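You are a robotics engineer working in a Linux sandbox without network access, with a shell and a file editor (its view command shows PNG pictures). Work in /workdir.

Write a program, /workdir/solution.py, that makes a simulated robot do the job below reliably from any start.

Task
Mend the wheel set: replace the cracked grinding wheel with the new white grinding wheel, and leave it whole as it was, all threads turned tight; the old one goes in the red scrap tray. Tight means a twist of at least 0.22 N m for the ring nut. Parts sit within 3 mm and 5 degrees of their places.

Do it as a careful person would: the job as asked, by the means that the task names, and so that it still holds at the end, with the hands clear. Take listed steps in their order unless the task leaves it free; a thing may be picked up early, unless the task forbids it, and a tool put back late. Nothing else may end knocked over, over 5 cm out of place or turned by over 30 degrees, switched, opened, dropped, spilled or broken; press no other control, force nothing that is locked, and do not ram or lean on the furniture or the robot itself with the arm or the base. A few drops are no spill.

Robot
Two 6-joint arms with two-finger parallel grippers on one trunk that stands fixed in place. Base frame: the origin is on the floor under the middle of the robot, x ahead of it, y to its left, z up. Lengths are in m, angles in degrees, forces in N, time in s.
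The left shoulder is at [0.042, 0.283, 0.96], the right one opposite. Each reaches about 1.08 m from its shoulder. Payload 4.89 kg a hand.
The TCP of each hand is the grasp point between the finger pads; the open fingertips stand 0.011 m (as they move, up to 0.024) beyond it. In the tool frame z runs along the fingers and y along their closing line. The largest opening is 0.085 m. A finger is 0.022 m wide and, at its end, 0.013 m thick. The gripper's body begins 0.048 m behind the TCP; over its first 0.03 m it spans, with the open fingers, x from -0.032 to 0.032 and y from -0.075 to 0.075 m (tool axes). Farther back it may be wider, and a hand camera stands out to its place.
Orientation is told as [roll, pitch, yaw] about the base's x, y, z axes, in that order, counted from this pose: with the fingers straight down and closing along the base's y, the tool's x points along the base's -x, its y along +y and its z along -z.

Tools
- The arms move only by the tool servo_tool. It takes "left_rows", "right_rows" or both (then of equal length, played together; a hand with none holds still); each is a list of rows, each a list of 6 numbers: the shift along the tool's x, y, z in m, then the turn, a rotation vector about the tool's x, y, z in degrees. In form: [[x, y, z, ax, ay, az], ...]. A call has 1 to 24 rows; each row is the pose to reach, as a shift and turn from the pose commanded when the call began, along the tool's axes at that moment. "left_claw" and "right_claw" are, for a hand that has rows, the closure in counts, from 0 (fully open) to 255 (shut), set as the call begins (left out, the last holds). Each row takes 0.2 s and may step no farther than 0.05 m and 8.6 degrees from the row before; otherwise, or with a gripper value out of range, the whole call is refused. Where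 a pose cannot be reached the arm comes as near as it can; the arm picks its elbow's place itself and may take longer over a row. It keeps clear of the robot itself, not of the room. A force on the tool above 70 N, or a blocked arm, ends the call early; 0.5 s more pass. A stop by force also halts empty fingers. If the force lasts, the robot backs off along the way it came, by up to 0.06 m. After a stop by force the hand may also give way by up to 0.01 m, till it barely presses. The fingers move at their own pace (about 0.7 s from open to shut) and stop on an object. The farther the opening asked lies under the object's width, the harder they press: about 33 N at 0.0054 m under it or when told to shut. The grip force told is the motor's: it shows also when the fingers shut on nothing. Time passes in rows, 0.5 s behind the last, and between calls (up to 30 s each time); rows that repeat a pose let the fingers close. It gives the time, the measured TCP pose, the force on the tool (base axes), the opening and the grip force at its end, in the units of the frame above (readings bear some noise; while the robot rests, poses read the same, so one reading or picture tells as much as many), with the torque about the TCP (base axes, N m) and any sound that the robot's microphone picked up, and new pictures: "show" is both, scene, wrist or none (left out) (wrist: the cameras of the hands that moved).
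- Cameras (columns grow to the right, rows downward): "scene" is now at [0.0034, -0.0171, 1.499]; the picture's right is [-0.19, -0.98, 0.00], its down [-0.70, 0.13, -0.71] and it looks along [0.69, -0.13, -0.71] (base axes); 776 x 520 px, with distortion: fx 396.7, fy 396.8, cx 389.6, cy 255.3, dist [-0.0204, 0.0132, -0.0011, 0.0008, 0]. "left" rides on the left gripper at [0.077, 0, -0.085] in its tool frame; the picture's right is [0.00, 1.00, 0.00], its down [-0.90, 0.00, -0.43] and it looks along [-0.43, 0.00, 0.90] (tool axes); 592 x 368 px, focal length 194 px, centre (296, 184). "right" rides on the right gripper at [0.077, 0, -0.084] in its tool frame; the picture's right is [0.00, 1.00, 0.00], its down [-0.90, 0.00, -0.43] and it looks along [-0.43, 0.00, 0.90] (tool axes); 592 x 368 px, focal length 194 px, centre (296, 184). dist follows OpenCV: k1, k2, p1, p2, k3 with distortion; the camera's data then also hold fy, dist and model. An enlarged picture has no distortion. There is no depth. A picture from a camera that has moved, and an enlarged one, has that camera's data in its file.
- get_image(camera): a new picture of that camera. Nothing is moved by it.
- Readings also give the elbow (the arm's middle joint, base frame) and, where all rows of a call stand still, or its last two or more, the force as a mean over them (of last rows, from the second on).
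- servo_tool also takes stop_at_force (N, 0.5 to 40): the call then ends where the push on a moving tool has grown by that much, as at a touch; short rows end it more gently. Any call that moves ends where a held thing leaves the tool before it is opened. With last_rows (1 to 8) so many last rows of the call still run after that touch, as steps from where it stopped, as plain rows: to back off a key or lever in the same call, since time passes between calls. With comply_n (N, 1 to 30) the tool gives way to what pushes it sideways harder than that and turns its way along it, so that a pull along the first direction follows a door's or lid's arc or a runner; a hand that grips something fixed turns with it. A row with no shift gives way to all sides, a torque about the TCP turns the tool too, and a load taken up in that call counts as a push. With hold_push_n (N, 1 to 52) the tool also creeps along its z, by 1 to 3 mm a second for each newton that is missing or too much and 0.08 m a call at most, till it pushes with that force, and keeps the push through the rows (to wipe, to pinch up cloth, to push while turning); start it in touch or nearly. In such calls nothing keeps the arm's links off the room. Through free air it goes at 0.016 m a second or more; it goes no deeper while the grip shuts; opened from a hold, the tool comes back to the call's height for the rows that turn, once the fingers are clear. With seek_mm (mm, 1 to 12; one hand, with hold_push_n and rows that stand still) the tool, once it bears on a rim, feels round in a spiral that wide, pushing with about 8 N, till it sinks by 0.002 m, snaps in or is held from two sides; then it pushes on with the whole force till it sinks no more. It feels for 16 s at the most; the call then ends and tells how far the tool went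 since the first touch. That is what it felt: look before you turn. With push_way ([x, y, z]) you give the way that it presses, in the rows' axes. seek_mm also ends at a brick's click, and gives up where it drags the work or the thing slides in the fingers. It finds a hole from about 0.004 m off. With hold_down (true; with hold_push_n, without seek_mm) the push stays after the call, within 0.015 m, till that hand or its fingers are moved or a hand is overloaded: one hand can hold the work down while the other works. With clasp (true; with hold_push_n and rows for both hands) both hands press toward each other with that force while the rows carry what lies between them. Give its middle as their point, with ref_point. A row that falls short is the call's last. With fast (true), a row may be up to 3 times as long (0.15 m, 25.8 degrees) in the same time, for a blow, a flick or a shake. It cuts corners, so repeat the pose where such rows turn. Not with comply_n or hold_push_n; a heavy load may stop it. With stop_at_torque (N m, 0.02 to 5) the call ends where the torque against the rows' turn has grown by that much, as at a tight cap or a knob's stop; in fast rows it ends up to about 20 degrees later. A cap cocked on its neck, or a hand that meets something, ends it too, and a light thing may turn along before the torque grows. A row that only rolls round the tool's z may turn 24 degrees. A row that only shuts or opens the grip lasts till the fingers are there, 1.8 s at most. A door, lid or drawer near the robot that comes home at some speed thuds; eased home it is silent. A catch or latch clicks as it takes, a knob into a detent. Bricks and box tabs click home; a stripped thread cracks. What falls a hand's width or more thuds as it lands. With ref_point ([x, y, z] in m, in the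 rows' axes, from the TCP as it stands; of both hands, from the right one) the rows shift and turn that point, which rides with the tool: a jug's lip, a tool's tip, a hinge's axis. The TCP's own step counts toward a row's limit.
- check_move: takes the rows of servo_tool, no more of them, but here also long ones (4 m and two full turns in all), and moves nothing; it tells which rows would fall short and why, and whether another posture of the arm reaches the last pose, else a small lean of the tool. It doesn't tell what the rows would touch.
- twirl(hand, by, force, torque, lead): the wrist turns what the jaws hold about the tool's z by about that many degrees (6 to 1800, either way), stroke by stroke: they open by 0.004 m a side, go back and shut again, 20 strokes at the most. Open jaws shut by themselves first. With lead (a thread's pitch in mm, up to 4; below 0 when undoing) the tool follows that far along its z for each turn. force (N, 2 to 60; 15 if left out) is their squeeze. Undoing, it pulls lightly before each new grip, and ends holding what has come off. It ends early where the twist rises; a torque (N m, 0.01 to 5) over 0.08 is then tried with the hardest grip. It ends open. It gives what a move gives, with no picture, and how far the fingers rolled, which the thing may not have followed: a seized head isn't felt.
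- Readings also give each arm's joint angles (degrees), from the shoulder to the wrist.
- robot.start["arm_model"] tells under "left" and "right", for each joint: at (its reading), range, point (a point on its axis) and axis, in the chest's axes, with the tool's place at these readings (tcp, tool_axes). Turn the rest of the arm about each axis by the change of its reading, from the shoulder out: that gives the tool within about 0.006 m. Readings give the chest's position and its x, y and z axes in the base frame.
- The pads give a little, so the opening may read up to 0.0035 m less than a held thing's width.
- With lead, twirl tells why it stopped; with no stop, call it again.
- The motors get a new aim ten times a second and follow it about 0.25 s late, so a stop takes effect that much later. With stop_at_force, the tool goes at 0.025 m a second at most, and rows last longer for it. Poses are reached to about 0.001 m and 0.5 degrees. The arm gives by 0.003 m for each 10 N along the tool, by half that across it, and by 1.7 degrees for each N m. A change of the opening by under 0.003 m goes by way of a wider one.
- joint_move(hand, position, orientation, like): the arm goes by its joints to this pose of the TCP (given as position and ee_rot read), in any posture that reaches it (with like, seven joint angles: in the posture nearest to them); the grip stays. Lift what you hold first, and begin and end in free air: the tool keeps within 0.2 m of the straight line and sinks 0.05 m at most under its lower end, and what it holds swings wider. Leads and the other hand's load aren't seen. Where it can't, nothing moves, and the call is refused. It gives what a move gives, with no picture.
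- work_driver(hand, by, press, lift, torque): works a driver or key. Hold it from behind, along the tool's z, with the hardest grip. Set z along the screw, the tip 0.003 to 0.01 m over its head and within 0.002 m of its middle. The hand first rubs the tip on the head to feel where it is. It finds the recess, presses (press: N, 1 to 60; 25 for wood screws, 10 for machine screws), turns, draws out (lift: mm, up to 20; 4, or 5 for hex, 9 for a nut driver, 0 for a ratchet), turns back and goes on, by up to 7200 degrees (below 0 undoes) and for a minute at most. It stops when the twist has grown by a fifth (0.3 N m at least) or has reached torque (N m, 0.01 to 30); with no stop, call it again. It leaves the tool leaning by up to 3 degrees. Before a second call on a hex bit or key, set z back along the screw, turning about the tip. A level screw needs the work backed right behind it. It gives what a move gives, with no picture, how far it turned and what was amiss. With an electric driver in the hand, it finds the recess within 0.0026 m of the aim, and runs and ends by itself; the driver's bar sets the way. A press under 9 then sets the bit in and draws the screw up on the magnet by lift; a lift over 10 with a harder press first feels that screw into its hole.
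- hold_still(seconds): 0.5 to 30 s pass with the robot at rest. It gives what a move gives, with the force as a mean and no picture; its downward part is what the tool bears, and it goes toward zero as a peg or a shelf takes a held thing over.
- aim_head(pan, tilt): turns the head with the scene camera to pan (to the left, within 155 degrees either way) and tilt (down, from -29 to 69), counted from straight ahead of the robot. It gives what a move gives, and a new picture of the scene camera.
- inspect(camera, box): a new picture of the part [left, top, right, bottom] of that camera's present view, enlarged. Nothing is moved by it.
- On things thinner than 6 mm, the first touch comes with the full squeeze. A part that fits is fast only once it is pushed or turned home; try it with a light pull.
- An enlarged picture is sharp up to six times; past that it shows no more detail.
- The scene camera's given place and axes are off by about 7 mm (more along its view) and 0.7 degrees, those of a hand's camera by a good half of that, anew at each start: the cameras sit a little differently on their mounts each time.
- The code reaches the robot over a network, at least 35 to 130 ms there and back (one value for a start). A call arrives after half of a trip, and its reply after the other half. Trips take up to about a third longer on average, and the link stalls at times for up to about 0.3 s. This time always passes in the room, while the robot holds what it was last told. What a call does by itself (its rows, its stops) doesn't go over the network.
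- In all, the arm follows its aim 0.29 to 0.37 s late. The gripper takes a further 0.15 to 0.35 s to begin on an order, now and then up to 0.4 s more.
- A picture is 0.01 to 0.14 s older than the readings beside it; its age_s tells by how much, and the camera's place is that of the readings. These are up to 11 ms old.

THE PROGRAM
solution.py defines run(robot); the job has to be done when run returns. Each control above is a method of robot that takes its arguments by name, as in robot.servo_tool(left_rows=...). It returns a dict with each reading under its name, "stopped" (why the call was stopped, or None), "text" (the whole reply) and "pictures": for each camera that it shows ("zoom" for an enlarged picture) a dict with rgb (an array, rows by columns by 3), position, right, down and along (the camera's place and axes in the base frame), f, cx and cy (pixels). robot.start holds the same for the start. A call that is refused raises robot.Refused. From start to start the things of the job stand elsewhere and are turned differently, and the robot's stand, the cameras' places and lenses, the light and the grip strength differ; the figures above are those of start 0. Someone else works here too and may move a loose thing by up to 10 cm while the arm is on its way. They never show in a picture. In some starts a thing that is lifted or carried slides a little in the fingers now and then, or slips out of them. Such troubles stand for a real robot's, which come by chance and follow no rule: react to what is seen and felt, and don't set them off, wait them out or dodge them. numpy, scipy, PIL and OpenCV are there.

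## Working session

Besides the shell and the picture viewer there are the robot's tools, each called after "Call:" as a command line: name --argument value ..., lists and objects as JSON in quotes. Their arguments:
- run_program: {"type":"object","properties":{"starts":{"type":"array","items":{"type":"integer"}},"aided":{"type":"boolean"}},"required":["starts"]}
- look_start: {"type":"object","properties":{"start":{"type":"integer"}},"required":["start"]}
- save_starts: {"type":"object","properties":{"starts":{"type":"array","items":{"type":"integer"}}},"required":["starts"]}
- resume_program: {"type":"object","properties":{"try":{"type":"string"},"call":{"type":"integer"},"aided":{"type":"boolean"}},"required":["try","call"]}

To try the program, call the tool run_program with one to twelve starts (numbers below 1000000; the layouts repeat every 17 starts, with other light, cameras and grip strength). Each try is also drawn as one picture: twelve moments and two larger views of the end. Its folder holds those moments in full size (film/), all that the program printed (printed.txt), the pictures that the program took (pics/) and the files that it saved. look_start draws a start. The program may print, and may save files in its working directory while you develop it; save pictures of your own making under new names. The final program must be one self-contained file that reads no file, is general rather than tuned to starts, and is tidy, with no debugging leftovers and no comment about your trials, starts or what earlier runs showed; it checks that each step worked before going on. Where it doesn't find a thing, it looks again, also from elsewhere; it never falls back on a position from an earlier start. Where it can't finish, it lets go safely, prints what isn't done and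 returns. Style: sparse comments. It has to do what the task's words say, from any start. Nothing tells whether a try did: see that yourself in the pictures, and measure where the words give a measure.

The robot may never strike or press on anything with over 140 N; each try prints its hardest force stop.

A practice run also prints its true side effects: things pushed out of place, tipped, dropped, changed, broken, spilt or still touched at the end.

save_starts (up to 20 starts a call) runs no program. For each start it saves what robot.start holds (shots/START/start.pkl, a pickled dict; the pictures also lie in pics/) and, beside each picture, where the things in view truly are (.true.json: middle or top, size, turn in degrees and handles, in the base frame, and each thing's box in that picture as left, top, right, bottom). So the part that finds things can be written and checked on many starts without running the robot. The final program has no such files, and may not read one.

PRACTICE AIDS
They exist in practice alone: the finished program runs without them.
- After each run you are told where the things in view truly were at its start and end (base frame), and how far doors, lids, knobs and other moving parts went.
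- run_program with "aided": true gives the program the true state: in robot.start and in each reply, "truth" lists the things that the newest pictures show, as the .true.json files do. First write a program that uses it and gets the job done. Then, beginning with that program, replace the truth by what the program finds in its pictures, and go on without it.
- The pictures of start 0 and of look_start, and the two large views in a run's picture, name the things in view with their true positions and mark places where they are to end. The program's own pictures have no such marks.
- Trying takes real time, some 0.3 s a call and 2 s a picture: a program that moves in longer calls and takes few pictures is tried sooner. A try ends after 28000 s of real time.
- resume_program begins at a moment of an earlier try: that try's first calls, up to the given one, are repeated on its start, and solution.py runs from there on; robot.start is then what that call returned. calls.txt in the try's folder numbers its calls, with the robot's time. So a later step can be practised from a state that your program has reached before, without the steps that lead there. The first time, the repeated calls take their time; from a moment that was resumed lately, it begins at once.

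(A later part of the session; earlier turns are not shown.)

Call:
save_starts --starts '[520,521,522,523,524,525,526,527,528,529,530,531,532,533,534,535,536,537,538,539]'

```text
shots/520: start.pkl, pics/000_scene.true.json, pics/000_right.true.json, pics/000_left.true.json
shots/521: start.pkl, pics/000_scene.true.json, pics/000_right.true.json, pics/000_left.true.json
shots/522: start.pkl, pics/000_scene.true.json, pics/000_right.true.json, pics/000_left.true.json
shots/523: start.pkl, pics/000_scene.true.json, pics/000_right.true.json, pics/000_left.true.json
shots/524: start.pkl, pics/000_scene.true.json, pics/000_right.true.json, pics/000_left.true.json
shots/525: start.pkl, pics/000_scene.true.json, pics/000_right.true.json, pics/000_left.true.json
shots/526: start.pkl, pics/000_scene.true.json, pics/000_right.true.json, pics/000_left.true.json
shots/527: start.pkl, pics/000_scene.true.json, pics/000_right.true.json, pics/000_left.true.json
shots/528: start.pkl, pics/000_scene.true.json, pics/000_right.true.json, pics/000_left.true.json
shots/529: start.pkl, pics/000_scene.true.json, pics/000_right.true.json, pics/000_left.true.json
shots/530: start.pkl, pics/000_scene.true.json, pics/000_right.true.json, pics/000_left.true.json
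shots/531: start.pkl, pics/000_scene.true.json, pics/000_right.true.json, pics/000_left.true.json
shots/532: start.pkl, pics/000_scene.true.json, pics/000_right.true.json, pics/000_left.true.json
shots/533: start.pkl, pics/000_scene.true.json, pics/000_right.true.json, pics/000_left.true.json
shots/534: start.pkl, pics/000_scene.true.json, pics/000_right.true.json, pics/000_left.true.json
shots/535: start.pkl, pics/000_scene.true.json, pics/000_right.true.json, pics/000_left.true.json
shots/536: start.pkl, pics/000_scene.true.json, pics/000_right.true.json, pics/000_left.true.json
shots/537: start.pkl, pics/000_scene.true.json, pics/000_right.true.json, pics/000_left.true.json
shots/538: start.pkl, pics/000_scene.true.json, pics/000_right.true.json, pics/000_left.true.json
shots/539: start.pkl, pics/000_scene.true.json, pics/000_right.true.json, pics/000_left.true.json
```

Call:
save_starts --starts '[540,541,542,543,544,545,546,547,548,549,550,551,552,553,554,555,556,557,558,559]'

```text
shots/540: start.pkl, pics/000_scene.true.json, pics/000_right.true.json, pics/000_left.true.json
shots/541: start.pkl, pics/000_scene.true.json, pics/000_right.true.json, pics/000_left.true.json
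shots/542: start.pkl, pics/000_scene.true.json, pics/000_right.true.json, pics/000_left.true.json
shots/543: start.pkl, pics/000_scene.true.json, pics/000_right.true.json, pics/000_left.true.json
shots/544: start.pkl, pics/000_scene.true.json, pics/000_right.true.json, pics/000_left.true.json
shots/545: start.pkl, pics/000_scene.true.json, pics/000_right.true.json, pics/000_left.true.json
shots/546: start.pkl, pics/000_scene.true.json, pics/000_right.true.json, pics/000_left.true.json
shots/547: start.pkl, pics/000_scene.true.json, pics/000_right.true.json, pics/000_left.true.json
shots/548: start.pkl, pics/000_scene.true.json, pics/000_right.true.json, pics/000_left.true.json
shots/549: start.pkl, pics/000_scene.true.json, pics/000_right.true.json, pics/000_left.true.json
shots/550: start.pkl, pics/000_scene.true.json, pics/000_right.true.json, pics/000_left.true.json
shots/551: start.pkl, pics/000_scene.true.json, pics/000_right.true.json, pics/000_left.true.json
shots/552: start.pkl, pics/000_scene.true.json, pics/000_right.true.json, pics/000_left.true.json
shots/553: start.pkl, pics/000_scene.true.json, pics/000_right.true.json, pics/000_left.true.json
shots/554: start.pkl, pics/000_scene.true.json, pics/000_right.true.json, pics/000_left.true.json
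shots/555: start.pkl, pics/000_scene.true.json, pics/000_right.true.json, pics/000_left.true.json
shots/556: start.pkl, pics/000_scene.true.json, pics/000_right.true.json, pics/000_left.true.json
shots/557: start.pkl, pics/000_scene.true.json, pics/000_right.true.json, pics/000_left.true.json
shots/558: start.pkl, pics/000_scene.true.json, pics/000_right.true.json, pics/000_left.true.json
shots/559: start.pkl, pics/000_scene.true.json, pics/000_right.true.json, pics/000_left.true.json
```

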